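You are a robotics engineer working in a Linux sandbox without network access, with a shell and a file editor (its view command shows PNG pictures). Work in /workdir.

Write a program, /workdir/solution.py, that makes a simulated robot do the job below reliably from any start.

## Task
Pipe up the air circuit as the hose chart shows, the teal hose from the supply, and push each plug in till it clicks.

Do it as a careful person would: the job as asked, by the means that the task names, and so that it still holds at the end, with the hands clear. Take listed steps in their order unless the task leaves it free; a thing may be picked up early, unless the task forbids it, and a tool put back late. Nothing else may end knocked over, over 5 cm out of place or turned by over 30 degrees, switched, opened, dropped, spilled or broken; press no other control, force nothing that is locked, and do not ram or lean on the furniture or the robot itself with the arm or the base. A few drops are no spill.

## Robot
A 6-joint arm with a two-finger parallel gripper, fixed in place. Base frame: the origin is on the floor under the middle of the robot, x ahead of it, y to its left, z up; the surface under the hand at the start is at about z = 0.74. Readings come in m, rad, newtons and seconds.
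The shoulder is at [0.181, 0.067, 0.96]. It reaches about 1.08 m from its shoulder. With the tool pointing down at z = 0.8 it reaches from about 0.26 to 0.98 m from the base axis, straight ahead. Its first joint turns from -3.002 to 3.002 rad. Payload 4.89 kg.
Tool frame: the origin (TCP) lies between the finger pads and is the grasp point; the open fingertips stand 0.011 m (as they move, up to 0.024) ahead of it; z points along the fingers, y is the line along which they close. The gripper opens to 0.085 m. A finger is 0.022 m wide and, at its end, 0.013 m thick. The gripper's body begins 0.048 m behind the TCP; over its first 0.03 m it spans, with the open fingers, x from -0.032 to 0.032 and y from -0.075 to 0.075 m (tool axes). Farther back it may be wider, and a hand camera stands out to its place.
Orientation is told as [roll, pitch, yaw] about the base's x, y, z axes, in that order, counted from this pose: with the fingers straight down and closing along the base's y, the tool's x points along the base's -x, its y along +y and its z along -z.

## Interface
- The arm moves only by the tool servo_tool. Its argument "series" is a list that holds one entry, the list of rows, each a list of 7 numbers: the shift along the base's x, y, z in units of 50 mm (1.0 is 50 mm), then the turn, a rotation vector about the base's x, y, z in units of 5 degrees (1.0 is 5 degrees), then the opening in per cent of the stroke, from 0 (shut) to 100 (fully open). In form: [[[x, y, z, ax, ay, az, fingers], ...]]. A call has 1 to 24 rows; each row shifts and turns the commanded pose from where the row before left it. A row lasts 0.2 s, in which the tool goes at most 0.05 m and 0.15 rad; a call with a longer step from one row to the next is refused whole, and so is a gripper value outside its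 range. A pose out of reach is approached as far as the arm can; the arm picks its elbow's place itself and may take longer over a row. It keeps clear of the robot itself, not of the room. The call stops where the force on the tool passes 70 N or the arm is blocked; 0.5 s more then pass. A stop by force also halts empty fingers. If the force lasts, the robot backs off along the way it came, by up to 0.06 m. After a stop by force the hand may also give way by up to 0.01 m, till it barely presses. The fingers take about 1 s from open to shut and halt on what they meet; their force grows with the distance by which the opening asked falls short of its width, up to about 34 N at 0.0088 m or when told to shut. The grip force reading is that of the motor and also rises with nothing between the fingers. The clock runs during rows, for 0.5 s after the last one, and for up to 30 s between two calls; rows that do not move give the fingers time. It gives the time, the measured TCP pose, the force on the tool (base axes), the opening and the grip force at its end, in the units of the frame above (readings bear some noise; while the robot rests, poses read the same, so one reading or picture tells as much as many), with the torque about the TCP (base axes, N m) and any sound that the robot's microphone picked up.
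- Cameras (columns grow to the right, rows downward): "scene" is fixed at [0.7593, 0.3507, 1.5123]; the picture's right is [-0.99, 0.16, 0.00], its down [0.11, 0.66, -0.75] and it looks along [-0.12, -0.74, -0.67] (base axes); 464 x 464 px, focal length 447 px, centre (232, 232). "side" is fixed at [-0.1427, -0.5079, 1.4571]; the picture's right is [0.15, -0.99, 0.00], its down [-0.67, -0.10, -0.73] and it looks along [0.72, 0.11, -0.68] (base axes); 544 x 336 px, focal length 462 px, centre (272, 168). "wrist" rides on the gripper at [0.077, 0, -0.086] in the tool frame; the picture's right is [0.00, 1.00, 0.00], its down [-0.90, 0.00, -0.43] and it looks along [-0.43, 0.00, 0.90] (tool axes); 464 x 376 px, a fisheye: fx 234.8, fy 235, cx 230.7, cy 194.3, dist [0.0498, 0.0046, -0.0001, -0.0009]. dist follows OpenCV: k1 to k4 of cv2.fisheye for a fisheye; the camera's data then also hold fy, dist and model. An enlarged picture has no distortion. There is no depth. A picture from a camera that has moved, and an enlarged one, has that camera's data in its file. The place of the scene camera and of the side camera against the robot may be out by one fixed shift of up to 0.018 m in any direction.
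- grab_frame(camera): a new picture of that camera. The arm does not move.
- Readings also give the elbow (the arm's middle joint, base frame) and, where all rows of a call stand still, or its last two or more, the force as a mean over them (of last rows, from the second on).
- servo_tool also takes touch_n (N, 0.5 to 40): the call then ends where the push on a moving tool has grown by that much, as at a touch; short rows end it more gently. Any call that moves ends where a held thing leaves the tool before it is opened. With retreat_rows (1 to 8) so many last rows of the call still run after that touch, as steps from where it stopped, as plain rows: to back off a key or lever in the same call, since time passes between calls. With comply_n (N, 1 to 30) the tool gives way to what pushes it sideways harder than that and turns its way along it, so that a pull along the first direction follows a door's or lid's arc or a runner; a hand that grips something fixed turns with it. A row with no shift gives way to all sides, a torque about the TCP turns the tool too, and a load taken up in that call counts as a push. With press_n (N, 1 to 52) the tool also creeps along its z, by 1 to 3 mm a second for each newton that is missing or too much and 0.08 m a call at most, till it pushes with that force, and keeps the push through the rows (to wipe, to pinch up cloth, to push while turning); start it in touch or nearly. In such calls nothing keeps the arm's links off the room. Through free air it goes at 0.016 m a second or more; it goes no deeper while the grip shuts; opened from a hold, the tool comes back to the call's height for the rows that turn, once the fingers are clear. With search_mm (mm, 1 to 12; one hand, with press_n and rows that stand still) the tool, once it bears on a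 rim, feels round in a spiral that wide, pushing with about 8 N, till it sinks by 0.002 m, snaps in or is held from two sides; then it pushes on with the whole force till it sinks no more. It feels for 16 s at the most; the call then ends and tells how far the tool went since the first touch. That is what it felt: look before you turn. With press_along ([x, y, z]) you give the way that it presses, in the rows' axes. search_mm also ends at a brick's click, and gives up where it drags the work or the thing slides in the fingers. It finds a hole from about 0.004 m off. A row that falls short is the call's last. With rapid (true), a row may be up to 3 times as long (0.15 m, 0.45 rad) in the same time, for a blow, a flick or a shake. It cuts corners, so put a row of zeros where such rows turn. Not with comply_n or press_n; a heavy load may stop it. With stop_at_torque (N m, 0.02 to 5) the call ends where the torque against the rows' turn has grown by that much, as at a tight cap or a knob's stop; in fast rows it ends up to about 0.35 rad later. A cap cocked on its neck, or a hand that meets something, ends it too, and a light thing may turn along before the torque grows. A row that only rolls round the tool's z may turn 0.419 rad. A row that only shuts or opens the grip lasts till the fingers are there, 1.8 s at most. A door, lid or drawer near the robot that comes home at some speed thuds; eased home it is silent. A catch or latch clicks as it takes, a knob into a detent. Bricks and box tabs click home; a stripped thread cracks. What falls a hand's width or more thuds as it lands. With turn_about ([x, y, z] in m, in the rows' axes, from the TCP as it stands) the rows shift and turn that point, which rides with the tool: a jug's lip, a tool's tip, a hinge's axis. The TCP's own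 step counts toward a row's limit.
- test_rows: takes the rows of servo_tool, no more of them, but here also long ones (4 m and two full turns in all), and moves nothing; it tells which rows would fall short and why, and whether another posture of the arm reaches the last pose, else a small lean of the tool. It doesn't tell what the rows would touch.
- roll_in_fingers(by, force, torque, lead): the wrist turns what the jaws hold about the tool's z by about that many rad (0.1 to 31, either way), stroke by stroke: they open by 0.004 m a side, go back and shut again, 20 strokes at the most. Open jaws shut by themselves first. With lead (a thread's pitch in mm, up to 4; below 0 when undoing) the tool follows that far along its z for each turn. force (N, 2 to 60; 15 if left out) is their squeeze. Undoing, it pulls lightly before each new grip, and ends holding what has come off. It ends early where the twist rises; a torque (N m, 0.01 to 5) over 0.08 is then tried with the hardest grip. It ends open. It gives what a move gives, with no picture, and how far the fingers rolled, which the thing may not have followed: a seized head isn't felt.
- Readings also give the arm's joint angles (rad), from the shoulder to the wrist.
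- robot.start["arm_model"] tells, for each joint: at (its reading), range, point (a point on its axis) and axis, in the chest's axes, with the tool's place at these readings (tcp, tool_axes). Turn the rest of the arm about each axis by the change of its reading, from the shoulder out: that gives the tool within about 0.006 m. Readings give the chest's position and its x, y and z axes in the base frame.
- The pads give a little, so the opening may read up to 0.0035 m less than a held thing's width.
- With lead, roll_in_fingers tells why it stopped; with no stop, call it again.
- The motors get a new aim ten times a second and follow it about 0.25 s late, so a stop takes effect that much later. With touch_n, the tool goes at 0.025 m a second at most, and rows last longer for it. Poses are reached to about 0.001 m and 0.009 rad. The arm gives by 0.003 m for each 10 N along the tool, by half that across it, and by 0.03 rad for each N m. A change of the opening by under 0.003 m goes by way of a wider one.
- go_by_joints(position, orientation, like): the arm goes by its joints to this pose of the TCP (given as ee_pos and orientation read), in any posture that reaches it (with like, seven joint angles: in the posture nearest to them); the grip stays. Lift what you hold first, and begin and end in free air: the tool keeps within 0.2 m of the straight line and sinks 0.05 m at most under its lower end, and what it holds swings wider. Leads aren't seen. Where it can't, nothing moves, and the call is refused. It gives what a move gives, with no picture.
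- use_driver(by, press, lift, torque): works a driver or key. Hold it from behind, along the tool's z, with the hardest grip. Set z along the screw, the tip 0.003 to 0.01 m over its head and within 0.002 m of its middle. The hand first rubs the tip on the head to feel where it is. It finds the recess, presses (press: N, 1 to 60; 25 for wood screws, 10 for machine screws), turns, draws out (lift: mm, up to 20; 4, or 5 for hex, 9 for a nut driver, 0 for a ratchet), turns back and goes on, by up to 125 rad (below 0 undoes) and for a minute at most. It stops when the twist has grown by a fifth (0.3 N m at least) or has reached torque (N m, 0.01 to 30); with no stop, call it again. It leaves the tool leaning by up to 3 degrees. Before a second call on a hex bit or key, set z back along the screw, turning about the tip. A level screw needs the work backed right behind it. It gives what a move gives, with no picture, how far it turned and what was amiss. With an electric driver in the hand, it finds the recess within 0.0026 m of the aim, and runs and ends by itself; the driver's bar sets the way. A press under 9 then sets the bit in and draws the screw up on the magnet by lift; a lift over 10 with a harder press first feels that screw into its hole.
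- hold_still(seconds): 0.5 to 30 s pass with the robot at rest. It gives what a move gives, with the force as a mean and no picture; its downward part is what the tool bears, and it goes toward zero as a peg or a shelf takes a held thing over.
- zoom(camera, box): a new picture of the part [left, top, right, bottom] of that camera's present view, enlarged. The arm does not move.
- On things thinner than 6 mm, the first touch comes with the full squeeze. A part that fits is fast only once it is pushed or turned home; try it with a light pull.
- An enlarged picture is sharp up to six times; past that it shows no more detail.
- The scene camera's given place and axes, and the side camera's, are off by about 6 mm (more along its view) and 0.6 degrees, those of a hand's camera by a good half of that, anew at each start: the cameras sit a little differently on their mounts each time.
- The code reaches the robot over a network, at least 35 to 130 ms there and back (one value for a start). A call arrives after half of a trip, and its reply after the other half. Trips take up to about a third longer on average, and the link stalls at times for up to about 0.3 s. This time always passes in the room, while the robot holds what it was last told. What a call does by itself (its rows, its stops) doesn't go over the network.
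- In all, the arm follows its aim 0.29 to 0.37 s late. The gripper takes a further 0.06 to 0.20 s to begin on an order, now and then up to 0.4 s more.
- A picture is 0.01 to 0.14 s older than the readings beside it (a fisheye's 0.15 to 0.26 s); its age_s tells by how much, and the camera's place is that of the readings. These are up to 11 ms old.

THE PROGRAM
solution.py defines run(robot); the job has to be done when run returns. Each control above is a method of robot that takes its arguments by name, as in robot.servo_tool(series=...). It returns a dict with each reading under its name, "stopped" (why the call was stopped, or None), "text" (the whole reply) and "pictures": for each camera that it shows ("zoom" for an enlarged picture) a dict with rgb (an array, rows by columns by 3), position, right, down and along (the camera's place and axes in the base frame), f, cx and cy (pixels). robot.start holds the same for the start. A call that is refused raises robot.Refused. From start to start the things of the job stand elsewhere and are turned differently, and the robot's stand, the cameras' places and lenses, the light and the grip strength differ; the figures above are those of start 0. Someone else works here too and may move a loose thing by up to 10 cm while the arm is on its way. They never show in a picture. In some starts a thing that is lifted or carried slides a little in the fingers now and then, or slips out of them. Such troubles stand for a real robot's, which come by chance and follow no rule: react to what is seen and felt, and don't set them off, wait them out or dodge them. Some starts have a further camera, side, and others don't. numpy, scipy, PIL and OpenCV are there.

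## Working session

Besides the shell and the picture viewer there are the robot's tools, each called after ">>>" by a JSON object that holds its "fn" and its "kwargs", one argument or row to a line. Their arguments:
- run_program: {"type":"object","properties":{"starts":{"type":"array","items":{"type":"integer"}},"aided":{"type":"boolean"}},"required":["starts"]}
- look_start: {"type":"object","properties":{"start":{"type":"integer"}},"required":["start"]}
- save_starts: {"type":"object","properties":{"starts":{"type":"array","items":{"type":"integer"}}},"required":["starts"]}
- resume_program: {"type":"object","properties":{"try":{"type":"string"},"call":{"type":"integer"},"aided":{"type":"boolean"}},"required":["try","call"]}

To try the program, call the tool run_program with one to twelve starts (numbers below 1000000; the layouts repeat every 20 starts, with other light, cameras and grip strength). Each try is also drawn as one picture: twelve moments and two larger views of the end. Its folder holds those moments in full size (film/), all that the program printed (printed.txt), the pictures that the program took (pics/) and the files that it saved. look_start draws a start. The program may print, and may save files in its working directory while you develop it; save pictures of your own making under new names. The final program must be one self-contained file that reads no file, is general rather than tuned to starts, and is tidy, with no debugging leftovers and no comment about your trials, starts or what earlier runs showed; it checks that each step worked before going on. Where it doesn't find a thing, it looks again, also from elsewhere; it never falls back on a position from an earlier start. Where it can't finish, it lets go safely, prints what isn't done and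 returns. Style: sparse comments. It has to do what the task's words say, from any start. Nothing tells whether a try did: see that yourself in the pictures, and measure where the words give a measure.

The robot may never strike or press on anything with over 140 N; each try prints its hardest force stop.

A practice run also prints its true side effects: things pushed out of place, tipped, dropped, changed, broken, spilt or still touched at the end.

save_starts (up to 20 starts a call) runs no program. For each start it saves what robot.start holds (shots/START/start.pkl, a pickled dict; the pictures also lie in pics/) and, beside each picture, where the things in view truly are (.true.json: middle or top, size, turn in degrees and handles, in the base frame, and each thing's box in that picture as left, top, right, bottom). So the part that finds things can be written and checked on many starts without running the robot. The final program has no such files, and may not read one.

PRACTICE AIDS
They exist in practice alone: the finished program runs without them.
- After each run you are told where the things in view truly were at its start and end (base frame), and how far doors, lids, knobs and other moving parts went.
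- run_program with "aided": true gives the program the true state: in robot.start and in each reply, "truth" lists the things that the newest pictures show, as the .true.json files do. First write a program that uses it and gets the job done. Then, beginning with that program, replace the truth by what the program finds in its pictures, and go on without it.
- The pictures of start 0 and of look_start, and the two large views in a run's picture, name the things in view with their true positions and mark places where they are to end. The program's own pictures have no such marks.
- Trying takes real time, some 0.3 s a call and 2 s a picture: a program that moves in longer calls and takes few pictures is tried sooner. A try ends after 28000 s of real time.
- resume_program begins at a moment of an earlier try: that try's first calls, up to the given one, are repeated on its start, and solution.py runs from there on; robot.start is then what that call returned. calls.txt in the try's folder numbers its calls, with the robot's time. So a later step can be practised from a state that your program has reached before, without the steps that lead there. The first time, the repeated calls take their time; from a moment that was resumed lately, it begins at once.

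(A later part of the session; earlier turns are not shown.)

```bash
cd /workdir; ls; wc -l dev/p*.py dev/dbg.py; cat dev/p1_core.py
```

```text
build.sh
dev
dev_018
dev_020
ev.sh
mont.py
pics
pv.py
resume.sh
runs
shots
show.sh
solution.py
start0
tmp
tr.sh
   324 dev/p1_core.py
   119 dev/p2_board.py
   269 dev/p3_plugs.py
   164 dev/p4_space.py
    98 dev/p5_chart.py
   258 dev/p6_plan.py
   282 dev/p7_job.py
   405 dev/p8_work.py
     2 dev/probe1.py
    33 dev/probe2.py
    96 dev/dbg.py
  2050 total
"""Pipes up the pneumatic trainer: four hoses, eight push-in plugs."""
import collections
import contextlib
import functools
import itertools

import cv2
import numpy as np
from scipy import ndimage
from scipy.optimize import least_squares
from scipy.spatial import cKDTree
from scipy.spatial.transform import Rotation

UP = np.array([0.0, 0.0, 1.0])
TOOL_DOWN = np.diag([-1.0, 1.0, -1.0])
CAMERA_AT = np.array([0.077, 0.0, -0.086])
CAMERA_AXES = np.array([[0.0, -0.9028, -0.43], [1.0, 0.0, 0.0], [0.0, -0.43, 0.9028]])
STROKE = 0.085
FIRST_JOINT_FREE = 1.86


class Trouble(Exception):
    """A step did not work out; the caller may look again and retry."""


class NoWay(Trouble):
    """No safe way leads to a pose, and the arm has not moved."""


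# ---------------------------------------------------------------- geometry

def unit(v):
    v = np.asarray(v, float)
    return v / (np.linalg.norm(v, axis=-1, keepdims=True) + 1e-12)


def norm(v):
    return np.linalg.norm(v, axis=-1)


def heading(angle):
    return np.array([np.cos(angle), np.sin(angle), 0.0])


def azimuth(v):
    return np.arctan2(v[1], v[0])


def angle_between(a, b):
    return np.arccos(np.clip(unit(a) @ unit(b), -1, 1))


def turn(rotvec):
    return Rotation.from_rotvec(rotvec).as_matrix()


def turn_between(a, b):
    return turn(unit(np.cross(a, b)) * angle_between(a, b))


def rotvec_to(R_from, R_to):
    return Rotation.from_matrix(R_to @ R_from.T).as_rotvec()


def frame(z, x):
    z = unit(z)
    x = unit(x - z * (z @ x))
    return np.column_stack([x, np.cross(z, x), z])


def flat(v):
    return v * np.array([1.0, 1.0, 0.0])


def at_height(p, z):
    return np.array([p[0], p[1], z])


def wrapped(angle):
    return (angle + np.pi) % (2 * np.pi) - np.pi


def stacked(poses):
    return tuple(np.array(a) for a in zip(*poses))


def lattice(centre, half, pitch):
    return centre + np.stack(np.meshgrid(*[np.arange(-h, h + 1e-9, pitch) for h in half]), -1).reshape(-1, 3)


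def box_gap(P, low, high):
    d = np.maximum(low - P, P - high)
    return norm(np.maximum(d, 0)) + np.minimum(d.max(-1), 0)


def box_corners(low, high):
    return np.array(list(itertools.product(*zip(low, high))))


def eased(count):
    speed = np.minimum(np.minimum(np.arange(1, count + 1), np.arange(count, 0, -1)), 3.0)
    return np.cumsum(speed) / speed.sum()


# ---------------------------------------------------------------- arm

class Kinematics:
    """Closed-form kinematics of the arm in its elbow-up posture."""

    def __init__(self, start):
        model = start["arm_model"]
        used = [i for i, a in enumerate(model["axis"]) if np.any(a)]
        pts, axes = np.array(model["point"])[used], np.array(model["axis"])[used]
        self.range = np.array(model["range"])[used]
        self.origin = np.array(start["chest position"]) + pts[0]
        offs = (pts - pts[0]) @ axes[1]
        planar = pts - pts[0] - np.outer(offs, axes[1])
        self.upper_side, self.fore_side, self.wrist_side = offs[1], offs[2], offs[4]
        self.upper, self.fore = norm(np.diff(planar[1:4], axis=0))
        self.link = abs((pts[5] - pts[4]) @ axes[4])
        self.hand = abs((model["tcp"] - pts[4]) @ axes[5])

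    def solve(self, p, R):
        """Joint angles, joint centres and the margin to the limits for N poses."""
        z = R[:, :, 2]
        wrist = p - self.hand * z
        w = wrist - self.origin
        rho = np.maximum(norm(w[:, :2]), self.wrist_side + 1e-6)
        q1 = np.arctan2(w[:, 1], w[:, 0]) - np.arcsin(self.wrist_side / rho)
        er = np.column_stack([np.cos(q1), np.sin(q1), 0 * q1])
        et = np.cross(UP, er)
        q5 = np.arccos(np.clip(np.sum(z * et, 1), -1, 1))
        link = unit(np.cross(z, et))
        pitch = np.arctan2(-link[:, 2], np.sum(link * er, 1))
        w1 = w - self.link * link
        r, h = np.sum(w1 * er, 1), w1[:, 2]
        span = np.hypot(r, h)
        q3 = np.arccos(np.clip((span ** 2 - self.upper ** 2 - self.fore ** 2) / (2 * self.upper * self.fore), -1, 1))
        q2 = np.arctan2(r, h) - np.arctan2(self.fore * np.sin(q3), self.upper + self.fore * np.cos(q3))
        q4 = q2 + q3 - pitch
        x = R[:, :, 0]
        q6 = np.arctan2(np.sum(np.cross(-link, x) * z, 1), np.sum(-link * x, 1))
        q = np.column_stack([q1, q2, q3, q4, q5, q6])
        margin = np.minimum(q - self.range[:, 0], self.range[:, 1] - q).min(1)
        off_body = np.minimum.reduce([FIRST_JOINT_FREE - np.abs(q1), 2.73 - q3, 5 * np.maximum(r - 0.29, h + 0.075)])
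        margin = np.minimum.reduce([margin, off_body, q3 - 0.22, q5 - 0.3, np.pi - 0.3 - q5, (rho - self.wrist_side - 0.08) * 5])
        elbow = self.origin + self.upper * (np.sin(q2)[:, None] * er + np.cos(q2)[:, None] * UP)
        fore_end = self.origin + r[:, None] * er + h[:, None] * UP
        joints = dict(elbow=elbow + self.fore_side * et, fore_end=fore_end + self.fore_side * et,
                      wrist1=fore_end + self.wrist_side * et, wrist2=wrist, side=et, link=link)
        return q, joints, margin

    def orientation(self, q):
        er = heading(q[0])
        et = np.cross(UP, er)
        pitch = q[1] + q[2] - q[3]
        link = np.cos(pitch) * er - np.sin(pitch) * UP
        z = np.cos(q[4]) * et + np.sin(q[4]) * np.cross(et, link)
        return frame(z, turn(z * q[5]) @ -link)

    def between(self, p0, R0, p1, R1, by_joints=False, step=0.035, swing=0.12):
        """Eased poses on a straight line, turning the short way or as the wrist's joints would."""
        w = rotvec_to(R0, R1)
        q = self.solve(np.array([p0, p1]), np.array([R0, R1]))[0]
        amount = max(norm(w), np.abs(q[1] - q[0]).max() * by_joints)
        n = int(np.ceil(max(norm(p1 - p0) / step, amount / swing, 0.5) * 1.25))
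        return [(p0 + (p1 - p0) * s, self.orientation(q[0] + (q[1] - q[0]) * s) if by_joints and s < 0.9999 else turn(w * s) @ R0)
                for s in eased(n)]


class View:
    """A picture with its camera. Hand-camera views follow the current mount calibration."""

    def __init__(self, pic, mount=None):
        self.rgb = pic["rgb"]
        self.f, self.cx, self.cy = pic["f"], pic["cx"] - 0.5, pic["cy"] - 0.5
        self.dist = pic.get("dist")
        self.given_at = np.array(pic["position"], float)
        self.given_axes = Rotation.from_matrix(np.column_stack([pic["right"], pic["down"], pic["along"]])).as_matrix()
        self.set_mount(mount)

    def set_mount(self, mount):
        self.at, self.axes = self.given_at, self.given_axes
        if mount is not None:
            self.at = self.given_at + self.given_axes @ mount[:3] + mount[6:9]
            self.axes = self.given_axes @ turn(mount[3:6])

    def depth(self, P):
        return (P - self.at) @ self.axes[:, 2]

    def project(self, P):
        q = (P - self.at) @ self.axes
        if self.dist is None:
            xy = q[..., :2] / np.maximum(q[..., 2:], 1e-3)
        else:
            th = np.arctan2(norm(q[..., :2]), q[..., 2])
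            bent = th * (1 + sum(k * th ** (2 * i + 2) for i, k in enumerate(self.dist)))
            xy = unit(q[..., :2]) * bent[..., None]
        return xy * self.f + [self.cx, self.cy]

    def ray(self, uv):
        xy = (np.asarray(uv, float) - [self.cx, self.cy]) / self.f
        return unit(np.concatenate([xy, np.ones_like(xy[..., :1])], -1) @ self.axes.T)

    def on_level(self, uv, z):
        d = self.ray(uv)
        return self.at + d * (z - self.at[2]) / np.minimum(d[..., 2:], -1e-3)

    def inside(self, uv, border=0):
        h, w = self.rgb.shape[:2]
        return (uv[..., 0] >= border) & (uv[..., 0] <= w - 1 - border) & (uv[..., 1] >= border) & (uv[..., 1] <= h - 1 - border)


def sample(image, uv, channel=None):
    h, w = image.shape[:2]
    x, y = np.clip(uv[..., 0], 0, w - 1.001), np.clip(uv[..., 1], 0, h - 1.001)
    i, j = y.astype(int), x.astype(int)
    a, b = y - i, x - j
    depth = image.size // (h * w)
    at, values = (i * w + j) * depth + (0 if channel is None else channel), image.reshape(-1)
    upper = values[at] * (1 - b) + values[at + depth] * b
    lower = values[at + w * depth] * (1 - b) + values[at + (w + 1) * depth] * b
    return upper * (1 - a) + lower * a


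class Arm:
    """Moves the tool, keeps the latest readings and takes pictures."""

    def __init__(self, robot):
        self.robot = robot
        self.kin = Kinematics(robot.start)
        self.sounds = []
        self.read(robot.start)
        self.aim_p, self.aim_R = self.p, self.R
        self.opening = self.width
        self.lens = robot.start["pictures"]["wrist"]
        self.mount = np.zeros(9)
        self.mount[6:9] = self.p + self.R @ CAMERA_AT - self.lens["position"]

    def read(self, reply):
        self.p = np.array(reply["ee_pos"], float)
        self.R = Rotation.from_euler("xyz", reply["orientation"]).as_matrix() @ TOOL_DOWN
        self.force = np.array(reply.get("mean force", reply["force"]), float)
        self.width = reply["gripper_width"]
        self.stopped = reply.get("stopped")
        self.text = reply.get("text", "")
        self.sounds += [line for line in self.text.splitlines() if line.startswith("heard")]

    def heard(self, *words):
        """Whether one of these sounds has come since it was last asked for."""
        before = len(self.sounds)
        self.sounds = [line for line in self.sounds if not any(word in line for word in words)]
        return len(self.sounds) < before

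    def send(self, rows, **options):
        grip = float(np.clip(100 * self.opening / STROKE, 0, 100))
        series = [[float(a) for a in (*(d / 0.05), *(np.degrees(w) / 5), grip)] for d, w in rows]
        self.read(self.robot.servo_tool(series=[series], **options))
        for d, w in rows:
            self.aim_p, self.aim_R = self.aim_p + d, turn(w) @ self.aim_R
        cut = bool(self.stopped) or "out of reach" in self.text
        if cut or "press_n" in options:
            self.aim_p, self.aim_R = self.p, self.R
        return not cut

    def rows_through(self, poses):
        rows, p, R = [], self.aim_p, self.aim_R
        for p1, R1 in poses:
            d, w = p1 - p, rotvec_to(R, R1)
            n = int(max(1, np.ceil(norm(d) / 0.048), np.ceil(norm(w) / 0.14)))
            rows += [(d / n, w / n)] * n
            p, R = p1, R1
        return rows

    def follow(self, poses, rest=1, **options):
        """Runs through the poses, one row each. False if the arm was stopped on the way."""
        rows = self.rows_through(poses) + [(np.zeros(3), np.zeros(3))] * rest
        return all(self.send(rows[i:i + 24], **options) for i in range(0, len(rows), 24))

    def move(self, p, R=None, step=0.035, rest=1, **options):
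        R = self.aim_R if R is None else R
        return self.follow(self.kin.between(self.aim_p, self.aim_R, np.asarray(p, float), R, step=step), rest, **options)

    def wait(self, rows=2):
        self.follow([], rows)

    def set_opening(self, opening):
        self.opening = opening
        self.wait(3)

    def trim(self, p, R, within=0.0008, tries=3):
        """Removes what the servo left of the way to a pose."""
        for _ in range(tries):
            d, w = p - self.p, rotvec_to(self.R, R)
            if norm(d) < within and norm(w) < 0.015:
                break
            self.follow([(self.aim_p + 0.8 * d, turn(w * (norm(w) > 0.012)) @ self.aim_R)], 2)
        self.aim_p, self.aim_R = self.p, self.R

    def zoom(self, target, radius):
        """An enlarged hand-camera picture of a ball round the target."""
        axes = self.R @ CAMERA_AXES
        lens = View({**self.lens, "position": self.p + self.R @ CAMERA_AT,
                     "right": axes[:, 0], "down": axes[:, 1], "along": axes[:, 2]})
        u, v = lens.project(target)
        h, w = lens.rgb.shape[:2]
        half = np.clip(lens.f * np.arctan(radius / norm(target - lens.at)), 36, h / 2 - 8)
        u, v = np.clip(u, half, w - half), np.clip(v, half, h - half)
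        reply = self.robot.zoom(camera="wrist", box=[int(round(a)) for a in (u - half, v - half, u + half, v + half)])
        view = View(reply["pictures"]["zoom"], self.mount)
        view.tool_p, view.tool_R, view.opening = self.p, self.R, self.width
        return view


def looking_pose(target, away, distance, side):
    """Tool pose with the camera at that distance and bearing, the target clear above the fingers."""
    sight = unit([-0.19, 0.0, 0.98])
    R = frame(-away, side) @ frame(sight, np.array([1.0, 0.0, 0.0])).T
    return target + distance * unit(away) - R @ CAMERA_AT, R


def bearing(az, elevation):
    return np.cos(elevation) * heading(az) + np.sin(elevation) * UP
```

```bash
cd /workdir; cat dev/p8_work.py
```

```text
# ---------------------------------------------------------------- the job

class Fitter(Scout):
    """Takes the hoses and plugs them in."""

    def __init__(self, robot):
        super().__init__(robot)
        self.taken_at = self.landed = self.lost_at = None
        self.swing, self.failures, self.moves = [], collections.Counter(), 0

    def take(self, plug, wrist, held):
        """Closes the fingers on a plug after a last look at it from close by."""
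        arm = self.arm
        p, R = holding_pose(plug, wrist, held)
        self.face(p, R, OPEN)
        view = self.picture(plug.centre, 0.04)
        better = self.resting(refine_plug([*plug.views, view], plug))
        fit = match_plug([view], better.centre[None], better.way[None], plug.colour, 1.5)[0, 0]
        say("take", plug, better, fit)
        if fit < 0.6 or norm(better.centre - plug.centre) > 0.008:
            raise Trouble("the plug is no longer where it was")
        self.reach_in(*holding_pose(better, wrist, held))
        self.close_on(better)
        self.taken_at = arm.p, arm.R
        return better

    def pinch(self, piece, wrist, held):
        """Closes the fingers on a piece of hose."""
        arm = self.arm
        p, R = holding_pose(piece, wrist, held)
        self.face(p, R, PINCH)
        self.reach_in(p, R)
        self.held = held
        arm.set_opening(0)
        if not 0.002 < arm.width < 0.013:
            raise Trouble("the fingers missed the hose")

    def face(self, p, R, opening):
        if abs(self.arm.opening - opening) > 0.001:
            self.arm.set_opening(opening)
        self.travel(p - 0.045 * R[:, 2], R, rest=3)

    def reach_in(self, p, R):
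        arm = self.arm
        arm.move(p - 0.012 * R[:, 2], R, step=0.012, rest=0)
        arm.trim(p - 0.012 * R[:, 2], R, 0.0012, 1)
        if not arm.move(p, R, step=0.004, rest=0, touch_n=5) and norm(arm.p - p) > 0.002 and norm(arm.force) < 2:
            arm.move(p, R, step=0.002, rest=0, touch_n=5)
        if norm(arm.p - p) > 0.004:
            raise Trouble("the fingers met something on their way in")

    def close_on(self, plug):
        arm = self.arm
        centre, way = (plug.centre - arm.p) @ arm.R, plug.way @ arm.R
        self.held = Plug(centre * [1, 0, 1], unit(way * [1, 0, 1]), plug.colour)
        arm.set_opening(0)
        self.check_grip()

    def check_grip(self):
        if not 0.013 < self.arm.width < 0.0175:
            raise Trouble("the fingers do not hold a plug")

    def look_in_hand(self):
        """Measures the plug between the pads. True if it has slid."""
        self.check_grip()
        seen = refine_held(self.picture(self.held_plug().centre, 0.04), self.held)
        say("in hand", self.held, seen, 1000 * shoulder_room(seen))
        if seen.score < 1.0:
            raise Trouble("the plug sits askew in the fingers")
        slid, self.held = norm(seen.tip - self.held.tip) > 0.0045, seen
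        return slid

    def back_off(self):
        """Opens the fingers and draws them away by the freest of a few short ways."""
        arm = self.arm
        if arm.opening < OPEN:
            arm.set_opening(OPEN)
        self.held = None
        leans = (0 * UP, 0.5 * UP, *(0.4 * heading(a) for a in AZIMUTHS[::9]))
        ways = np.array([length * unit(lean - arm.R[:, 2]) for length in (0.05, 0.035, 0.02) for lean in leans])
        gaps = [self.space.gaps(arm.p + np.outer([0.3, 0.6, 1], way), np.array([arm.R] * 3), arm.opening, ("target",), least_margin=0).min() for way in ways]
        arm.move(arm.p + ways[np.argmax(np.minimum(gaps, 0.003) + 0.3 * norm(ways).round(3))], arm.R, step=0.015, rest=0)

    def lay_down(self, p, R):
        self.travel(p + 0.04 * UP, R, balls([self.held.centre, self.held.tip], PLUG_RADIUS), step=0.025, swing=0.09)
        self.arm.move(p, R, step=0.005, rest=0, touch_n=3)

    def put_back(self):
        """Takes the hose back to where it came from. If only the hose is pinched, its plug hangs lower."""
        arm = self.arm
        spare = (0.008 if arm.width > 0.013 else 0.04) * UP
        if not self.swing:
            return self.lay_down(self.taken_at[0] + spare, self.taken_at[1])
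        back = [(p + spare, R) for p, R in self.swing[int(np.argmin([norm(flat(p - arm.p)) for p, _ in self.swing]))::-1]]
        self.go(arm.kin.between(arm.p, arm.R, *back[0], step=0.01) + back[1:], touch_n=5)
        if arm.width > 0.013:
            arm.move(self.taken_at[0] + 2 * spare, self.taken_at[1], step=0.005, rest=0, touch_n=3)

    def let_go(self):
        """After a mishap: puts back what is still in the hand and notes where to look for it."""
        if self.held:
            if self.arm.width > 0.002 and self.taken_at:
                with contextlib.suppress(Trouble):
                    self.put_back()
            else:
                self.landed = None
            self.lost_at = self.arm.p
        self.taken_at, self.swing = None, []
        if self.held or self.arm.stopped:
            self.back_off()

    def push_home(self, name, az, other=None):
        arm = self.arm
        seat = self.plan.seat(name, self.held.colour)
        still, inside = [(np.zeros(3), np.zeros(3))], False
        for shift in (0, 0, 0.003, -0.003, 0):
            arm.heard("snap", "click")
            if inside:
                arm.send(still * 8, press_n=24, press_along=[0, 0, -1])
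            else:
                az = self.line_up(name, az, other, shift)
                arm.send(still * 3, press_n=22, press_along=[0, 0, -1], search_mm=4)
            say("pushed", 1000 * (self.held_plug().tip - seat.tip) @ frame(UP, heading(az)), arm.force, arm.sounds)
            if arm.heard("snap", "click"):
                self.seated[name], self.taken_at, self.swing = seat, None, []
                return self.back_off()
            arm.move(arm.p + 0.002 * UP, step=0.002, rest=2)
            self.look_in_hand()
            miss = self.held_plug().tip - seat.tip
            inside = not inside and norm(flat(miss)) < 0.004 and miss[2] < 0.009
            if not inside:
                arm.move(arm.p + (0.026 - miss[2]) * UP, step=0.005, rest=0)
            elif shoulder_room(self.held) < 0.0005:
                self.grip_higher(Plug(seat.centre + miss[2] * UP, -UP, seat.colour), az)
        raise Trouble("the plug did not click into %s" % name)

    def line_up(self, name, az, other, shift):
        """Brings the held plug over the socket and lets its tip down into the mouth. Gives the wrist's azimuth."""
        arm, seat = self.arm, self.plan.seat(name)
        for _ in range(4):
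            self.check_grip()
            gaps = self.plan.insertions(name, self.held, other)
            choice = np.minimum(gaps, 0.003) - 0.005 * np.abs(wrapped(AZIMUTHS - az))
            if choice.max() < -0.002 or gaps[choice.argmax()] < -0.001:
                raise Trouble("the socket cannot be reached with this grip")
            az = AZIMUTHS[choice.argmax()]
            p, R = holding_pose(seat, heading(az), self.held)
            self.go(arm.kin.between(arm.aim_p, arm.aim_R, p + 0.024 * UP, R, step=0.012), 3)
            if not self.look_in_hand():
                break
        p, R = holding_pose(seat, heading(az), self.held)
        arm.trim(p + shift * heading(az) + 0.017 * UP, R)
        arm.move(p + shift * heading(az) + 0.006 * UP, R, step=0.002, rest=0, touch_n=6)
        say("entry", 1000 * (arm.p - p) @ frame(UP, heading(az)), arm.force)
        self.check_grip()
        return az

    def grip_higher(self, plug, az):
        """Lets a plug stand in the socket's mouth and takes it anew, so that the pads clear the collar."""
        slant = np.clip(np.arctan2(self.held.way[0], self.held.way[2]), SLANTS[0], SLANTS[-1])
        self.arm.set_opening(OPEN)
        self.arm.move(*holding_pose(plug, heading(az), in_hand(slant, 0.009)), step=0.003, touch_n=5)
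        self.close_on(plug)

    def rated_grips(self, plug):
        """The ways to take a loose plug for plugging in. Poor ones count only once laying the hose anew has not helped."""
        self.note_loose(plug, (0, 0.003, 0.004)[min(self.moves, 2)])
        others = [p.hose for p in self.loose if p is not plug and p is not plug.mate]
        tangle = 0.01 * any(norm(plug.hose[:, None] - hose).min() < 0.01 for hose in others)
        hang, options = hang_of(plug), []
        for rating, wrist, held in self.plan.grips(plug):
            rating += self.plan.first_place(held, plug.bend(wrist), hang)[0] - 0.3 * max(0.035 - hang.centre[0], 0)
            if rating > (-0.5 if self.moves else 0.007):
                options.append((rating - tangle + self.whim(0.002), plug, wrist, held))
        say("rated", plug, 1000 * hang.centre[::2], oddness(hang), max([o[0] for o in options], default=-1.0))
        return options

    def loose_plugs(self, colour):
        """The loose plugs of a colour. Looks where one was lost, and all round if none is known."""
        def known():
            return [p for p in self.loose if p.colour == colour]
        if self.lost_at is not None:
            place, before = self.lost_at, len(known())
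            self.scan(place)
            self.lost_at = None
            if len(known()) < before + 2 and self.board.off_plate(place) < 0.12:
                self.search_round(place)
        searches = [(self.scan, zone) for zone in ZONES[:3]] + [(self.search_round, (u, -0.03)) for u in (-0.12, 0.12)]
        for search, zone in searches + [(self.scan, zone) for zone in ZONES[3:]]:
            if known():
                break
            with contextlib.suppress(Trouble):
                search(self.board.place([*zone, 0]))
        if not known():
            raise Trouble("no loose %s hose was found" % colour)
        return known()

    def first_end(self, link):
        arm, plan = self.arm, self.plan
        plugs = self.loose_plugs(link[2])
        options = [option for plug in plugs for option in self.rated_grips(plug)]
        if not options or self.setbacks % 4 == 3:
            return self.move_hose(min(plugs, key=lambda p: norm(flat(p.centre)) + self.whim(0.05)))
        plug = max(options, key=lambda o: o[0])[1]
        with self.watching(plug):
            plug = self.locate(plug)
            options = self.rated_grips(plug)
            if not options:
                return self.move_hose(plug)
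            rating, _, wrist, held = max(options, key=lambda o: o[0])
            bend, hang = plug.bend(wrist), hang_of(plug)
            say("chose", rating, plug, held, np.degrees(bend))
            self.take(plug, wrist, held)
        self.forget(plug)
        self.go(arm.kin.between(arm.p, arm.R, arm.p + 0.04 * UP, arm.R, step=0.012), 0)
        self.travel(*plan.turning_place(plug, self.held, hanging_load(self.held, bend, hang)), rest=4, swing=0.09)
        self.look_in_hand()
        bend, hang = self.hanging_mate(bend, hang)
        _, name, az = plan.first_place(self.held, bend, hang)
        if name is None:
            raise Trouble("the socket cannot be reached with this grip")
        say("first", name, np.degrees(wrapped(azimuth(self.board.front) - az)), np.degrees(bend))
        p, R = holding_pose(plan.seat(name), heading(az), self.held)
        # A mate that hangs close is kept on its side of the socket by coming in low from there.
        aside = np.clip(3 * (0.042 - hang.centre[0]), 0, 0.04) * heading(az + bend)
        if self.space.gaps((p + aside + 0.024 * UP)[None], R[None], SHUT)[0] < 0.002:
            aside = 0 * aside
        self.travel(p + aside + 0.075 * UP, R, hanging_load(self.held, bend, hang), rest=3, step=0.028, swing=0.1)
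        if aside.any():
            self.go(arm.kin.between(arm.aim_p, R, p + aside + 0.024 * UP, R, step=0.012), 0)
        self.push_home(name, az)
        self.moves, self.landed = 0, plan.landing(name, az + bend, hang)
        self.note_link(link)
        self.space.things["own hose"] = np.vstack([plug_balls(self.landed), balls(self.landed.hose, 0.008)])

    @contextlib.contextmanager
    def watching(self, plug):
        """If taking a loose plug fails, its hose has to be looked for again."""
        try:
            yield
        except Trouble:
            self.lost_at = plug.hose.mean(0)
            self.loose = [p for p in self.loose if norm(p.hose.mean(0) - self.lost_at) > 0.03 or p.colour != plug.colour]
            raise

    def holds_on(self, plug):
        """The ways to pick a loose hose up at or near this plug, best first."""
        self.note_loose(plug)
        holds = [(r + 0.008, plug, wrist, held) for along in (FULL, FORWARD) for r, wrist, held in self.plan.grips(plug, CARRY_SLANTS[2 * (along > 0):], along=along)]
        self.note_loose()
        holds += self.plan.pinches(plug.hose[:32], clearly_seen(plug.views, plug.hose, plug.colour))
        return sorted(((r + self.whim(0.002), *hold) for r, *hold in holds), key=lambda hold: -hold[0])

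    def move_hose(self, plug):
        """Lays a hose that cannot be taken for plugging in at a better place, with its plugs apart."""
        arm, middle = self.arm, plug.hose.mean(0)
        self.moves += 1
        with self.watching(plug):
            self.search_round(middle, 0.14)
            ends = [p for p in self.loose if p.colour == plug.colour and norm(p.hose.mean(0) - middle) < 0.05]
            options = [(holds, end) for end in ends for holds in [self.holds_on(end)] if holds]
            if not options:
                raise Trouble("the hose is out of reach")
            holds, plug = max(options, key=lambda o: o[0][0][0])
            everything = self.loose
            self.forget(plug)
            (rating, part, wrist, held), (p, R), aside = self.plan.spot_for(plug, holds[:8], self.table)
            self.loose = everything
            self.note_loose(plug if part is plug else None)
            say("stage", rating, plug, part, held, 1000 * self.board.local(p))
            (self.take if part is plug else self.pinch)(part, wrist, held)
        self.forget(plug)
        self.taken_at, high = (arm.p, arm.R), self.board.table + 0.17
        self.go(arm.kin.between(arm.p, arm.R, at_height(arm.p, max(high, arm.p[2] + 0.05)), arm.R, step=0.012), 0, touch_n=8)
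        self.travel(at_height(p + aside, high), R, balls(np.outer([-0.06, -0.1], UP) @ arm.R, 0.03), step=0.025, swing=0.09)
        self.lost_at = p
        self.go(arm.kin.between(arm.aim_p, R, p + aside + 0.012 * UP, R, step=0.015) + arm.kin.between(p + aside + 0.012 * UP, R, p + 0.012 * UP, R, step=0.01), 0)
        arm.move(p, R, step=0.005, rest=0, touch_n=3)
        self.taken_at = None
        self.back_off()

    def lead_out(self, anchor, plug, line, views):
        """Pinches the hose of a plug that cannot be taken, and stands that plug in the open. The line runs from the anchor."""
        arm, plan, things = self.arm, self.plan, self.space.things
        tip = plug.tip if plug else at_height(line[-1], plan.floor_under(line[-1]))
        things["target"], things["own hose"] = balls([], 0), hose_balls(plug) if plug else balls(line, HOSE_RADIUS)
        places, ratings = plan.open_places(anchor, tip)
        options = []
        for rating, piece, wrist, held in plan.pinches(line[:20:-1], clearly_seen(views, line, anchor.colour)[::-1]):
            p, R = holding_pose(piece, wrist, held)
            slack = HOSE_STEP * norm(line - piece.centre).argmin() - 1.3 * norm(piece.centre + places - tip - anchor.tail)
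            shifts = places - tip - 0.004 * UP
            fine = (slack > 0.02) & (self.space.gaps(p + shifts, np.array([R] * len(places)), OPEN, ("own hose",)) > 0.004)
            options += [(rating + 0.5 * r + self.whim(0.001), piece, wrist, held, shift) for r, shift in zip(ratings[fine], shifts[fine])]
        if not options:
            raise Trouble("the free end of the hose cannot be reached")
        rating, piece, wrist, held, shift = max(options, key=lambda o: o[0])
        say("lead", rating, piece, held, wrist @ self.board.axes, 1000 * self.board.local(tip + shift))
        self.pinch(piece, wrist, held)
        things["own hose"] = balls([], 0)
        p, R, lift = arm.p, arm.R, max(self.board.origin[2] + 0.005 - tip[2], 0.01) * UP
        load = balls([(tip - p) @ R, (tip + TIP * UP - p) @ R], PLUG_RADIUS)
        self.travel(p + lift, R, room=0.006, rest=0, touch_n=4)
        self.travel(p + lift + flat(shift), R, load, 0.01, rest=0, touch_n=4)
        arm.move(p + shift, R, step=0.005, rest=0, touch_n=3)
        self.back_off()

    def second_end(self, link, name, other):
        arm, plan, things = self.arm, self.plan, self.space.things
        anchor, guess, self.landed, self.lost_at = self.seated[other], self.landed, None, None
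        if guess is None:
            things["own hose"] = balls(anchor.tail + np.outer(np.arange(0, 0.1, 0.02), UP), 0.04)
        plug, line, views = self.free_end(anchor, guess)
        options = []
        if plug and self.setbacks % 4 < 3:
            things["target"] = np.vstack([plug_balls(plug), balls(plug.hose[:3], HOSE_RADIUS)])
            things["own hose"] = balls(plug.hose[3:], HOSE_RADIUS)
            for rating, wrist, held in sorted(plan.grips(plug) + plan.grips(plug, along=HIGH), key=lambda grip: -grip[0]):
                if len(options) < 40:
                    options += [(rating + 0.7 * onward + self.whim(0.002), wrist, held) for onward, _, _ in plan.swings(plug, wrist, held, name, other)]
        if not options:
            return self.lead_out(anchor, plug, line, views)
        rating, wrist, held = max(options, key=lambda o: o[0])
        say("regrip", rating, len(options), np.degrees(wrapped(azimuth(self.board.front) - azimuth(wrist))), held)
        self.landed = plug
        plug = self.take(plug, wrist, held)
        things["target"] = things["own hose"] = balls([], 0)
        ways = plan.swings(plug, wrist, self.held, name, other) or plan.swings(plug, wrist, held, name, other)
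        if not ways:
            raise Trouble("no way to the second socket")
        rating, az, poses = max(ways, key=lambda w: w[0])
        say("second", name, rating, np.degrees(wrapped(azimuth(self.board.front) - az)), len(poses))
        self.go(arm.kin.between(arm.p, arm.R, arm.p + 0.015 * UP, arm.R, step=0.008), 0)
        self.travel(*poses[0], balls([self.held.centre, self.held.tip], PLUG_RADIUS), 0.006, 0, step=0.015, swing=0.09)
        self.swing = poses
        self.go(poses[1:], 0)
        self.push_home(name, az, other)
        self.landed = None
        self.note_link(link)

    def open_links(self):
        return [link for link in self.links if not set(link[:2]) <= set(self.seated)]

    def set_aside(self, link):
        """An unfinished hose becomes one of the things in the way."""
        things, self.landed = self.space.things, None
        if link in self.open_links() and "own hose" in things:
            things["link " + link[0]] = np.vstack([things.get("link " + link[0], balls([], 0)), things.pop("own hose"), things["target"]])

    def step(self):
        """Does the next thing. True once all plugs are home and have been checked."""
        if not self.links:
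            self.survey()
        if self.arm.heard("pop") or not self.open_links():
            self.inspect()
            if not self.open_links():
                return True
        link = min(self.open_links(), key=lambda k: (self.failures[k] // 5, not set(k[:2]) & set(self.seated)))
        if link != self.plan.link:
            self.set_aside(self.plan.link)
        self.plan.begin(link)
        if link[0] in self.seated:
            self.second_end(link, link[1], link[0])
        elif link[1] in self.seated:
            self.second_end(link, link[0], link[1])
        else:
            self.first_end(link)
        return False

    def pipe_up(self):
        for _ in range(45):
            before = len(self.seated)
            try:
                if self.step():
                    return True
            except (Trouble, self.arm.robot.Refused) as trouble:
                print("Setback:", trouble)
                self.failures[self.plan and self.plan.link] += 1
                self.let_go()
            self.setbacks = 0 if len(self.seated) > before else self.setbacks + 1
            if self.setbacks > MOST_SETBACKS:
                break
        return False

    def withdraw(self):
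        if self.space:
            with contextlib.suppress(Trouble):
                self.travel(at_height(self.arm.p + 0.05 * self.board.front, max(self.arm.p[2], self.board.origin[2] + 0.25)), self.arm.R)


MOST_SETBACKS = 8


def run(robot):
    fitter = Fitter(robot)
    done = fitter.pipe_up()
    fitter.withdraw()
    if done:
        print("All hoses are plugged in as the chart shows.")
    elif not fitter.links:
        print("Not done: the board or its chart could not be made out.")
    for a, b, colour in fitter.open_links():
        print("Not done: the %s hose from %s to %s." % (colour, a, b))
```

```bash
cd /workdir; cat dev/p6_plan.py
```

```text
# ---------------------------------------------------------------- planning

OPEN, SHUT, PINCH = 0.024, 0.015, 0.016
SLANTS = np.radians([32, 40, 48, 58, 68])
CARRY_SLANTS = np.radians([48, 68, 80, 91, 105, 120, 135])
FULL, HIGH, FORWARD = 0.0, -0.009, 0.009
AZIMUTHS = np.radians(np.arange(0, 360, 10))
ENOUGH = 0.012
SPREAD = 0.07


def upright(centre):
    return Plug(centre, -UP)


def hanging(shape):
    """The mate of a plug held upright at the origin. The hose has these angles from the vertical when it bears no weight."""
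    count = round(HOSE_LENGTH / HOSE_STEP)
    rest = np.interp(np.minimum(np.arange(count + 4) / (count - 1), 1), np.linspace(0, 1, len(shape)), shape)
    weight, angles = np.r_[np.full(count, 0.0095), 0, 0, 0, 0.475], rest.copy()
    for _ in range(200):
        x = HOSE_STEP * np.r_[0, np.cumsum(np.sin(angles))]
        moment = np.cumsum((weight * x[1:])[::-1])[::-1] - np.cumsum(weight[::-1])[::-1] * x[:-1]
        angles += 0.1 * (rest + np.cumsum(moment * (np.arange(count + 4) < count)) - angles)
    ahead = np.column_stack([np.sin(angles), 0 * angles, np.cos(angles)])
    line = TAIL * UP + HOSE_STEP * np.cumsum(ahead[:count], 0)
    return Plug(line[-1] + TAIL * ahead[-1], ahead[-1], hose=line[::-1])


PLAIN_HANG = hanging(np.pi * ramp(np.linspace(0, 1, 50), 0.335, 0.665))


def oddness(hang):
    return min(norm(hang.hose - PLAIN_HANG.hose).max() / 0.06, 1)


def hang_of(plug):
    """How a loose hose would hang from this plug, going by the shape that it lies in."""
    if len(plug.hose) * HOSE_STEP < 0.9 * HOSE_LENGTH:
        return PLAIN_HANG
    ahead = np.diff(plug.hose, axis=0)
    hang = hanging(ndimage.gaussian_filter1d(np.unwrap(np.arctan2(ahead @ plug.side(), -ahead @ plug.way)), 1))
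    return hang if oddness(hang) > 0.3 else PLAIN_HANG


def leaves_pad(point, way):
    return min((PAD_END - point[2]) / way[2], (PAD_HALF - point[0]) / way[0])


def in_hand(slant, depth, along=FULL):
    """A plug in the tool frame, its axis that deep behind the pads' outer corner and the pads that much nearer its tip.
    In the grips for plugging in, its shoulder stands clear of the pads."""
    way, wrist = np.array([np.sin(slant), 0, np.cos(slant)]), np.array([np.cos(slant), 0, -np.sin(slant)])
    corner = np.sign(way[2])
    through = np.array([-PAD_HALF * corner, 0, PAD_END]) + depth * wrist
    if slant > SLANTS[-1] + 0.01:
        return Plug(through + (corner * np.clip(depth * abs(np.tan(slant)) / 2, 0, PAD_HALF) - along) * way, way)
    return Plug(through + (leaves_pad(through, way) - 0.0055 - along) * way, way)


def shoulder_room(held):
    """How far the plug's shoulder stands out of the pads where they would meet a socket's collar."""
    across = np.cross([0, 1, 0], held.way)
    return BODY - max(leaves_pad(held.centre + a * across, held.way) for a in (-0.005, 0, 0.005))


def holding_pose(plug, wrist, held):
    """Tool pose that has the held plug at this plug's place, with the wrist on that side of it."""
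    R = frame(plug.way, wrist) @ frame(held.way, np.cross([0, 1, 0], held.way)).T
    return plug.centre - R @ held.centre, R


def hanging_load(held, bend, hang):
    """A hose that hangs from its held plug, as balls in the tool frame."""
    plug, mate = upright(np.zeros(3)), hang.turned(bend)
    p, R = holding_pose(plug, heading(0), held)
    return balls((np.vstack([mate.hose[::4], mate.centre, mate.tip, plug.tip]) - p) @ R, 0.008)


def hose_balls(plug, give=0.0):
    """A plug and its hose; the fingers may push the plug aside by the give, and the hose twice as far."""
    return np.vstack([plug_balls(plug) - [0, 0, 0, give], balls(plug.hose, HOSE_RADIUS - 2 * give)])


class Planner:
    """Rates grips and approaches by their clearance in metres, less small costs."""

    def __init__(self, space):
        self.space, self.board = space, space.board
        self.carry_height = self.board.origin[2] + TIP + 0.014
        self.begin(None)

    def begin(self, link):
        self.link, self.known = link, {}

    def seat(self, name, colour=None):
        return Plug(self.board.sockets[name] + (BODY + 0.0005) * UP, -UP, colour)

    def floor_under(self, point):
        return self.board.table if self.board.off_plate(point) > 0 else self.board.origin[2] + PLATE[4]

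    def access(self, poses, without=(), opening=OPEN):
        """Clearance of the open hand at the poses and on its straight way there."""
        p, R = stacked(poses)
        gaps = self.space.gaps(np.vstack([p - back * R[:, :, 2] for back in (0, 0.02, 0.05)]), np.vstack([R] * 3), opening, without)
        return gaps.reshape(3, -1).min(0)

    def grips(self, plug, slants=SLANTS, depths=(0.0055, 0.007, 0.010), count=24, along=FULL, opening=OPEN):
        """The ways to take a plug, best first, as (rating, wrist side, plug in the hand)."""
        height = plug.centre[2] - self.board.table
        if height < PLUG_RADIUS + 0.001:
            count, depths = 1, (min(height - 0.0004, 0.007),)
        axes = frame(plug.way, UP + 1e-4 * self.board.front)
        wrists = [axes @ heading(a) for a in np.arange(count) * 2 * np.pi / count]
        options = [(w, in_hand(s, d, along), d - 0.012 * abs(s - 0.7) - abs(along)) for w in wrists if w[2] > -0.6 for s in slants for d in depths]
        gaps = self.access([holding_pose(plug, w, held) for w, held, _ in options], ("target",), opening)
        rated = [(min(g, ENOUGH) + 0.5 * (firmness - 0.01), w, held) for g, (w, held, firmness) in zip(gaps, options) if g > 0.001]
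        return sorted(rated, key=lambda grip: -grip[0])

    def pinches(self, line, usable):
        """The ways to pinch a hose, better near the start of its line, as (rating, piece of hose, wrist side, piece in the hand)."""
        options = []
        for k in [k for k in range(3, len(line) - 2, 2) if usable[k]]:
            point, way, slants = line[k - 1:k + 2].mean(0), unit(line[k - 2] - line[k + 2]), CARRY_SLANTS[1:6]
            if point[2] < self.board.table + PLUG_RADIUS + 0.001:
                point, way, slants = at_height(point, self.board.table + HOSE_RADIUS), unit(flat(way)), CARRY_SLANTS[2:4]
            for piece in (Plug(point, way), Plug(point, -way)):
                options += [(rating + 0.006 * abs(held.way[0]) - 0.0004 * k, piece, wrist, held)
                            for rating, wrist, held in self.grips(piece, slants, (0.008,), 8, opening=PINCH)]
        return options

    def insertions(self, name, held, other=None):
        """Clearance at a socket for each azimuth of the wrist; the hose may already lead to another socket."""
        key = (name, other, *np.round(held.centre, 4), round(held.way[0], 2))
            seat = self.seat(name)
            with self.space.supposing(balls(arch(seat, self.seat(other))[8:], HOSE_RADIUS) if other else balls([], 0)):
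                gaps = self.access([holding_pose(seat, heading(a), held) for a in AZIMUTHS], (name, "own hose", "target"))
            self.known[key] = np.minimum(gaps, ENOUGH)

    def landing(self, name, az, hang):
        """Where the free plug comes to stand when its mate is put into a socket."""
        plug = hang.turned(az, self.seat(name).centre)
        shift = max(0.034 - hang.centre[0], 0) * heading(az)
        return plug.drawn_to(plug.centre + shift + max(self.floor_under(plug.tip + shift) + 0.003 - plug.tip[2], 0) * UP)

    def hose_gap(self, lines):
        """How far these lines keep from the finished hoses."""
        others = [name for name in self.space.things if not name.startswith("link")]
        return self.space.point_gaps(np.vstack(lines)[::2], others, floor=False).min() - HOSE_RADIUS

    def landing_ratings(self, first, second, hang):
        """For each azimuth round the first socket: how well a plug standing there can be fetched."""
        if (first, hang) in self.known:
            return self.known[first, hang]
        space, seat, ratings = self.space, self.seat(first), []
        for az in AZIMUTHS:
            plug = self.landing(first, az, hang)
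            stem = np.array([plug.tail, plug.centre, plug.tip + 0.02 * UP, plug.centre + 0.02 * UP])
            rating = space.point_gaps(stem, ("target",), floor=False).min() - PLUG_RADIUS - 0.004
            stops = [upright(plug.centre + s * (self.seat(second).centre - plug.centre)) for s in (0.3, 0.6)]
            rating = min(rating, self.hose_gap([plug.hose] + [arch(seat, stop)[8:] for stop in stops]))
            if rating > 0:
                with space.supposing(np.vstack([plug_balls(seat), balls(plug.hose[8:], HOSE_RADIUS)])):
                    fetch = [grip[0] for along in (FULL, HIGH) for grip in self.grips(plug, SLANTS[:2], (0.01,), 12, along)]
                rating = min(rating, np.mean(sorted(fetch + [-0.01] * 3)[-3:]))
            ratings.append(rating)
        # An oddly bent hose lands less surely, which matters least at the open front of the board.
        unsure = 0.006 * oddness(hang) * (1.2 - (flat(seat.centre - self.board.middle) @ self.board.front > 0) * np.cos(AZIMUTHS - azimuth(self.board.front)))
        self.known[first, hang] = np.clip(ratings, -0.02, ENOUGH) - unsure
        return self.known[first, hang]

    def first_place(self, held, bend, hang):
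        """Best (rating, socket, wrist azimuth) for a plug whose mate hangs at that angle from the wrist."""
        options = []
        for name, other in (self.link[:2], self.link[1::-1]):
            gaps, landings = self.insertions(name, held), self.landing_ratings(name, other, hang)
            spread = sum(np.interp(AZIMUTHS + bend + d, AZIMUTHS, landings, period=2 * np.pi) for d in (-0.2, 0, 0.2)) / 3
            rating = np.minimum(gaps, spread + 0.004) + 0.3 * (gaps + spread) + 0.002 * np.cos(AZIMUTHS - azimuth(self.board.front))
            options += [(r, name, a) for r, a, g in zip(rating, AZIMUTHS, gaps) if g > 0.001]
        return max(options, default=(-1.0, None, None))

    def swings(self, plug, wrist, held, name, other):
        """Ways to lead a taken plug round its seated mate to the second socket: (rating, wrist azimuth, poses)."""
        anchor, goal = self.seat(other), self.seat(name)
        start, end = flat(plug.centre - anchor.centre), flat(goal.centre - anchor.centre)
        bend = (azimuth(-start) - azimuth(turn_between(plug.way, -UP) @ wrist)) % (2 * np.pi)
        bends = (azimuth(-end) - AZIMUTHS) % (2 * np.pi)
        gaps = self.insertions(name, held, other)
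        ratings = gaps - 0.002 * (bends - bend) ** 2 + 0.002 * np.cos(AZIMUTHS - azimuth(self.board.front))
        ratings[(gaps < 0.001) | (np.cos(bends) > 0.5) | (np.cos(bend) > 0.6)] = -1
        load = balls([held.centre, held.tip], PLUG_RADIUS)
        short = wrapped(azimuth(end) - azimuth(start))
        ways = []
        for k, sweep in itertools.product(np.argsort(-ratings)[:5:2], (short, short - 2 * np.pi * np.sign(short))):
            if ratings[k] > -1 and abs(sweep) < 4.6:
                s = np.r_[0, eased(int(4 + max(abs(sweep - bends[k] + bend) / 0.1, abs(sweep) * 5, norm(end - start) / 0.014)))]
                reach = norm(start) + s * (norm(end) - norm(start))
                reach = np.maximum(reach, np.minimum(0.065, reach + 0.1 * np.minimum(s, 1 - s)))
                round_by = azimuth(start) + s * sweep
                plugs = [upright(at_height(anchor.centre + r * heading(a), self.carry_height)) for r, a in zip(reach, round_by)]
                wrists = round_by + np.pi - bend - s * (bends[k] - bend)
                poses = [holding_pose(p, heading(a), held) for p, a in zip(plugs, wrists)]
                if self.space.is_smooth(*stacked(poses)):
                    gap = self.space.gaps(*stacked(poses), SHUT, ("own hose", "target"), load).min()
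                    rub = self.hose_gap([arch(anchor, plug)[8:] for plug in plugs[::3]]) + 0.008
                    if gap > 0:
                        ways.append((ratings[k] + min(gap, 0.006) + 0.7 * min(rub, ENOUGH) - 0.001 * abs(sweep), AZIMUTHS[k], poses))
        return ways

    def turning_place(self, plug, held, load):
        """A pose near a plug on the table in which to hold it upright, its mate hanging free."""
        inward = unit(flat(self.board.place((0, 0.1, 0)) - plug.centre))
        natural = azimuth(plug.way + 0.3 * self.board.front)
        options = [(4 * shift + 6 * rise + 0.3 * abs(wrapped(az - natural)),
                    holding_pose(upright(at_height(plug.centre + shift * inward, self.board.origin[2] + 0.1 + rise)), heading(az), held))
                   for shift in (0, 0.04, 0.08, 0.14) for rise in (0, 0.05, 0.12) for az in AZIMUTHS[::2]]
        p, R = stacked([pose for _, pose in options])
        cost = np.array([c for c, _ in options]) + 80 * np.maximum(0.025 - self.space.gaps(p, R, SHUT, load=load), 0)
        cost += 10 * np.maximum(0.15 - self.space.kin.solve(p, R)[2], 0)
        return options[cost.argmin()][1]

    def open_places(self, anchor, near):
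        """Points on the plate or the table where the free plug of a hose would stand in the open, with their ratings."""
        places = [anchor.centre + reach * heading(az) for reach in (0.07, 0.1) for az in AZIMUTHS]
        places = np.array([at_height(place, self.floor_under(place)) for place in places])
        room = self.space.point_gaps(places + TIP * UP, ("own hose",), floor=False)
        rub = [self.hose_gap([arch(anchor, upright(place + TIP * UP))[8:]]) for place in places]
        return places, np.minimum(room, 0.045) + np.minimum(rub, 0.01) + 0.1 * ((places - anchor.centre) @ self.board.front - norm(places - near))

    def spot_for(self, plug, holds, table):
        """The nearest free place to lay a hose from which it can be taken well: the hold to use, and the hand's pose there.
        A hold is (rating, the plug or a piece of its hose, wrist side, that thing in the hand)."""
        shape = flat(np.vstack([plug.hose[::3], plug.tip, plug.mate.tip if plug.mate else plug.hose[-1]]) - plug.centre)
        shape = np.vstack([shape + s * SPREAD * flat(plug.side()) for s in (0, 0.5, 1)])
        places = lattice(at_height(self.board.place((0, -0.05, 0)), self.board.table + PLUG_RADIUS), (0.6, 0.6, 0), 0.025)
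        turns = np.radians(np.arange(-180, 180, 20))
        P = places[:, None, None] + np.array([shape @ turn(UP * a).T for a in turns])
        room = table.room_at(P).min(2)
        i, j = np.nonzero(room > 0.02)
        others = [name for name in self.space.things if name not in ("loose", "chart", "bulky")]
        free = self.space.point_gaps(P[i, j], others, floor=False).min(1, initial=1)
        costs = norm(flat(places[i] - plug.centre)) + 0.08 * np.abs(turns[j]) + 8 * np.maximum(0.045 - free, 0)
        costs += 2 * np.maximum(norm(flat(places[i])) - 0.75, 0) + 6 * np.maximum(0.055 - room[i, j], 0)
        for k in np.argsort(costs)[:600]:
            place, R = places[i[k]], turn(UP * turns[j[k]])
            if free[k] > 0.015 and sum(grip[0] > 0.005 for grip in self.grips(Plug(place, R @ unit(flat(plug.way))))) >= 3:
                for hold in holds:
                    _, part, _, held = hold
                    p, grasp = holding_pose(Plug(place + R @ flat(part.centre - plug.centre), R @ unit(flat(part.way))), UP, held)
                    p[2] += max(self.board.table + 0.001 - (p + hand_corners(SHUT) @ grasp.T)[..., 2].min(), 0)
                    aside = SPREAD * R @ flat(plug.side())
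                    if self.access([(p, grasp), (p + aside, grasp)]).min() > 0.002:
                        return hold, (p, grasp), aside
        raise Trouble("no free place for the hose")
```

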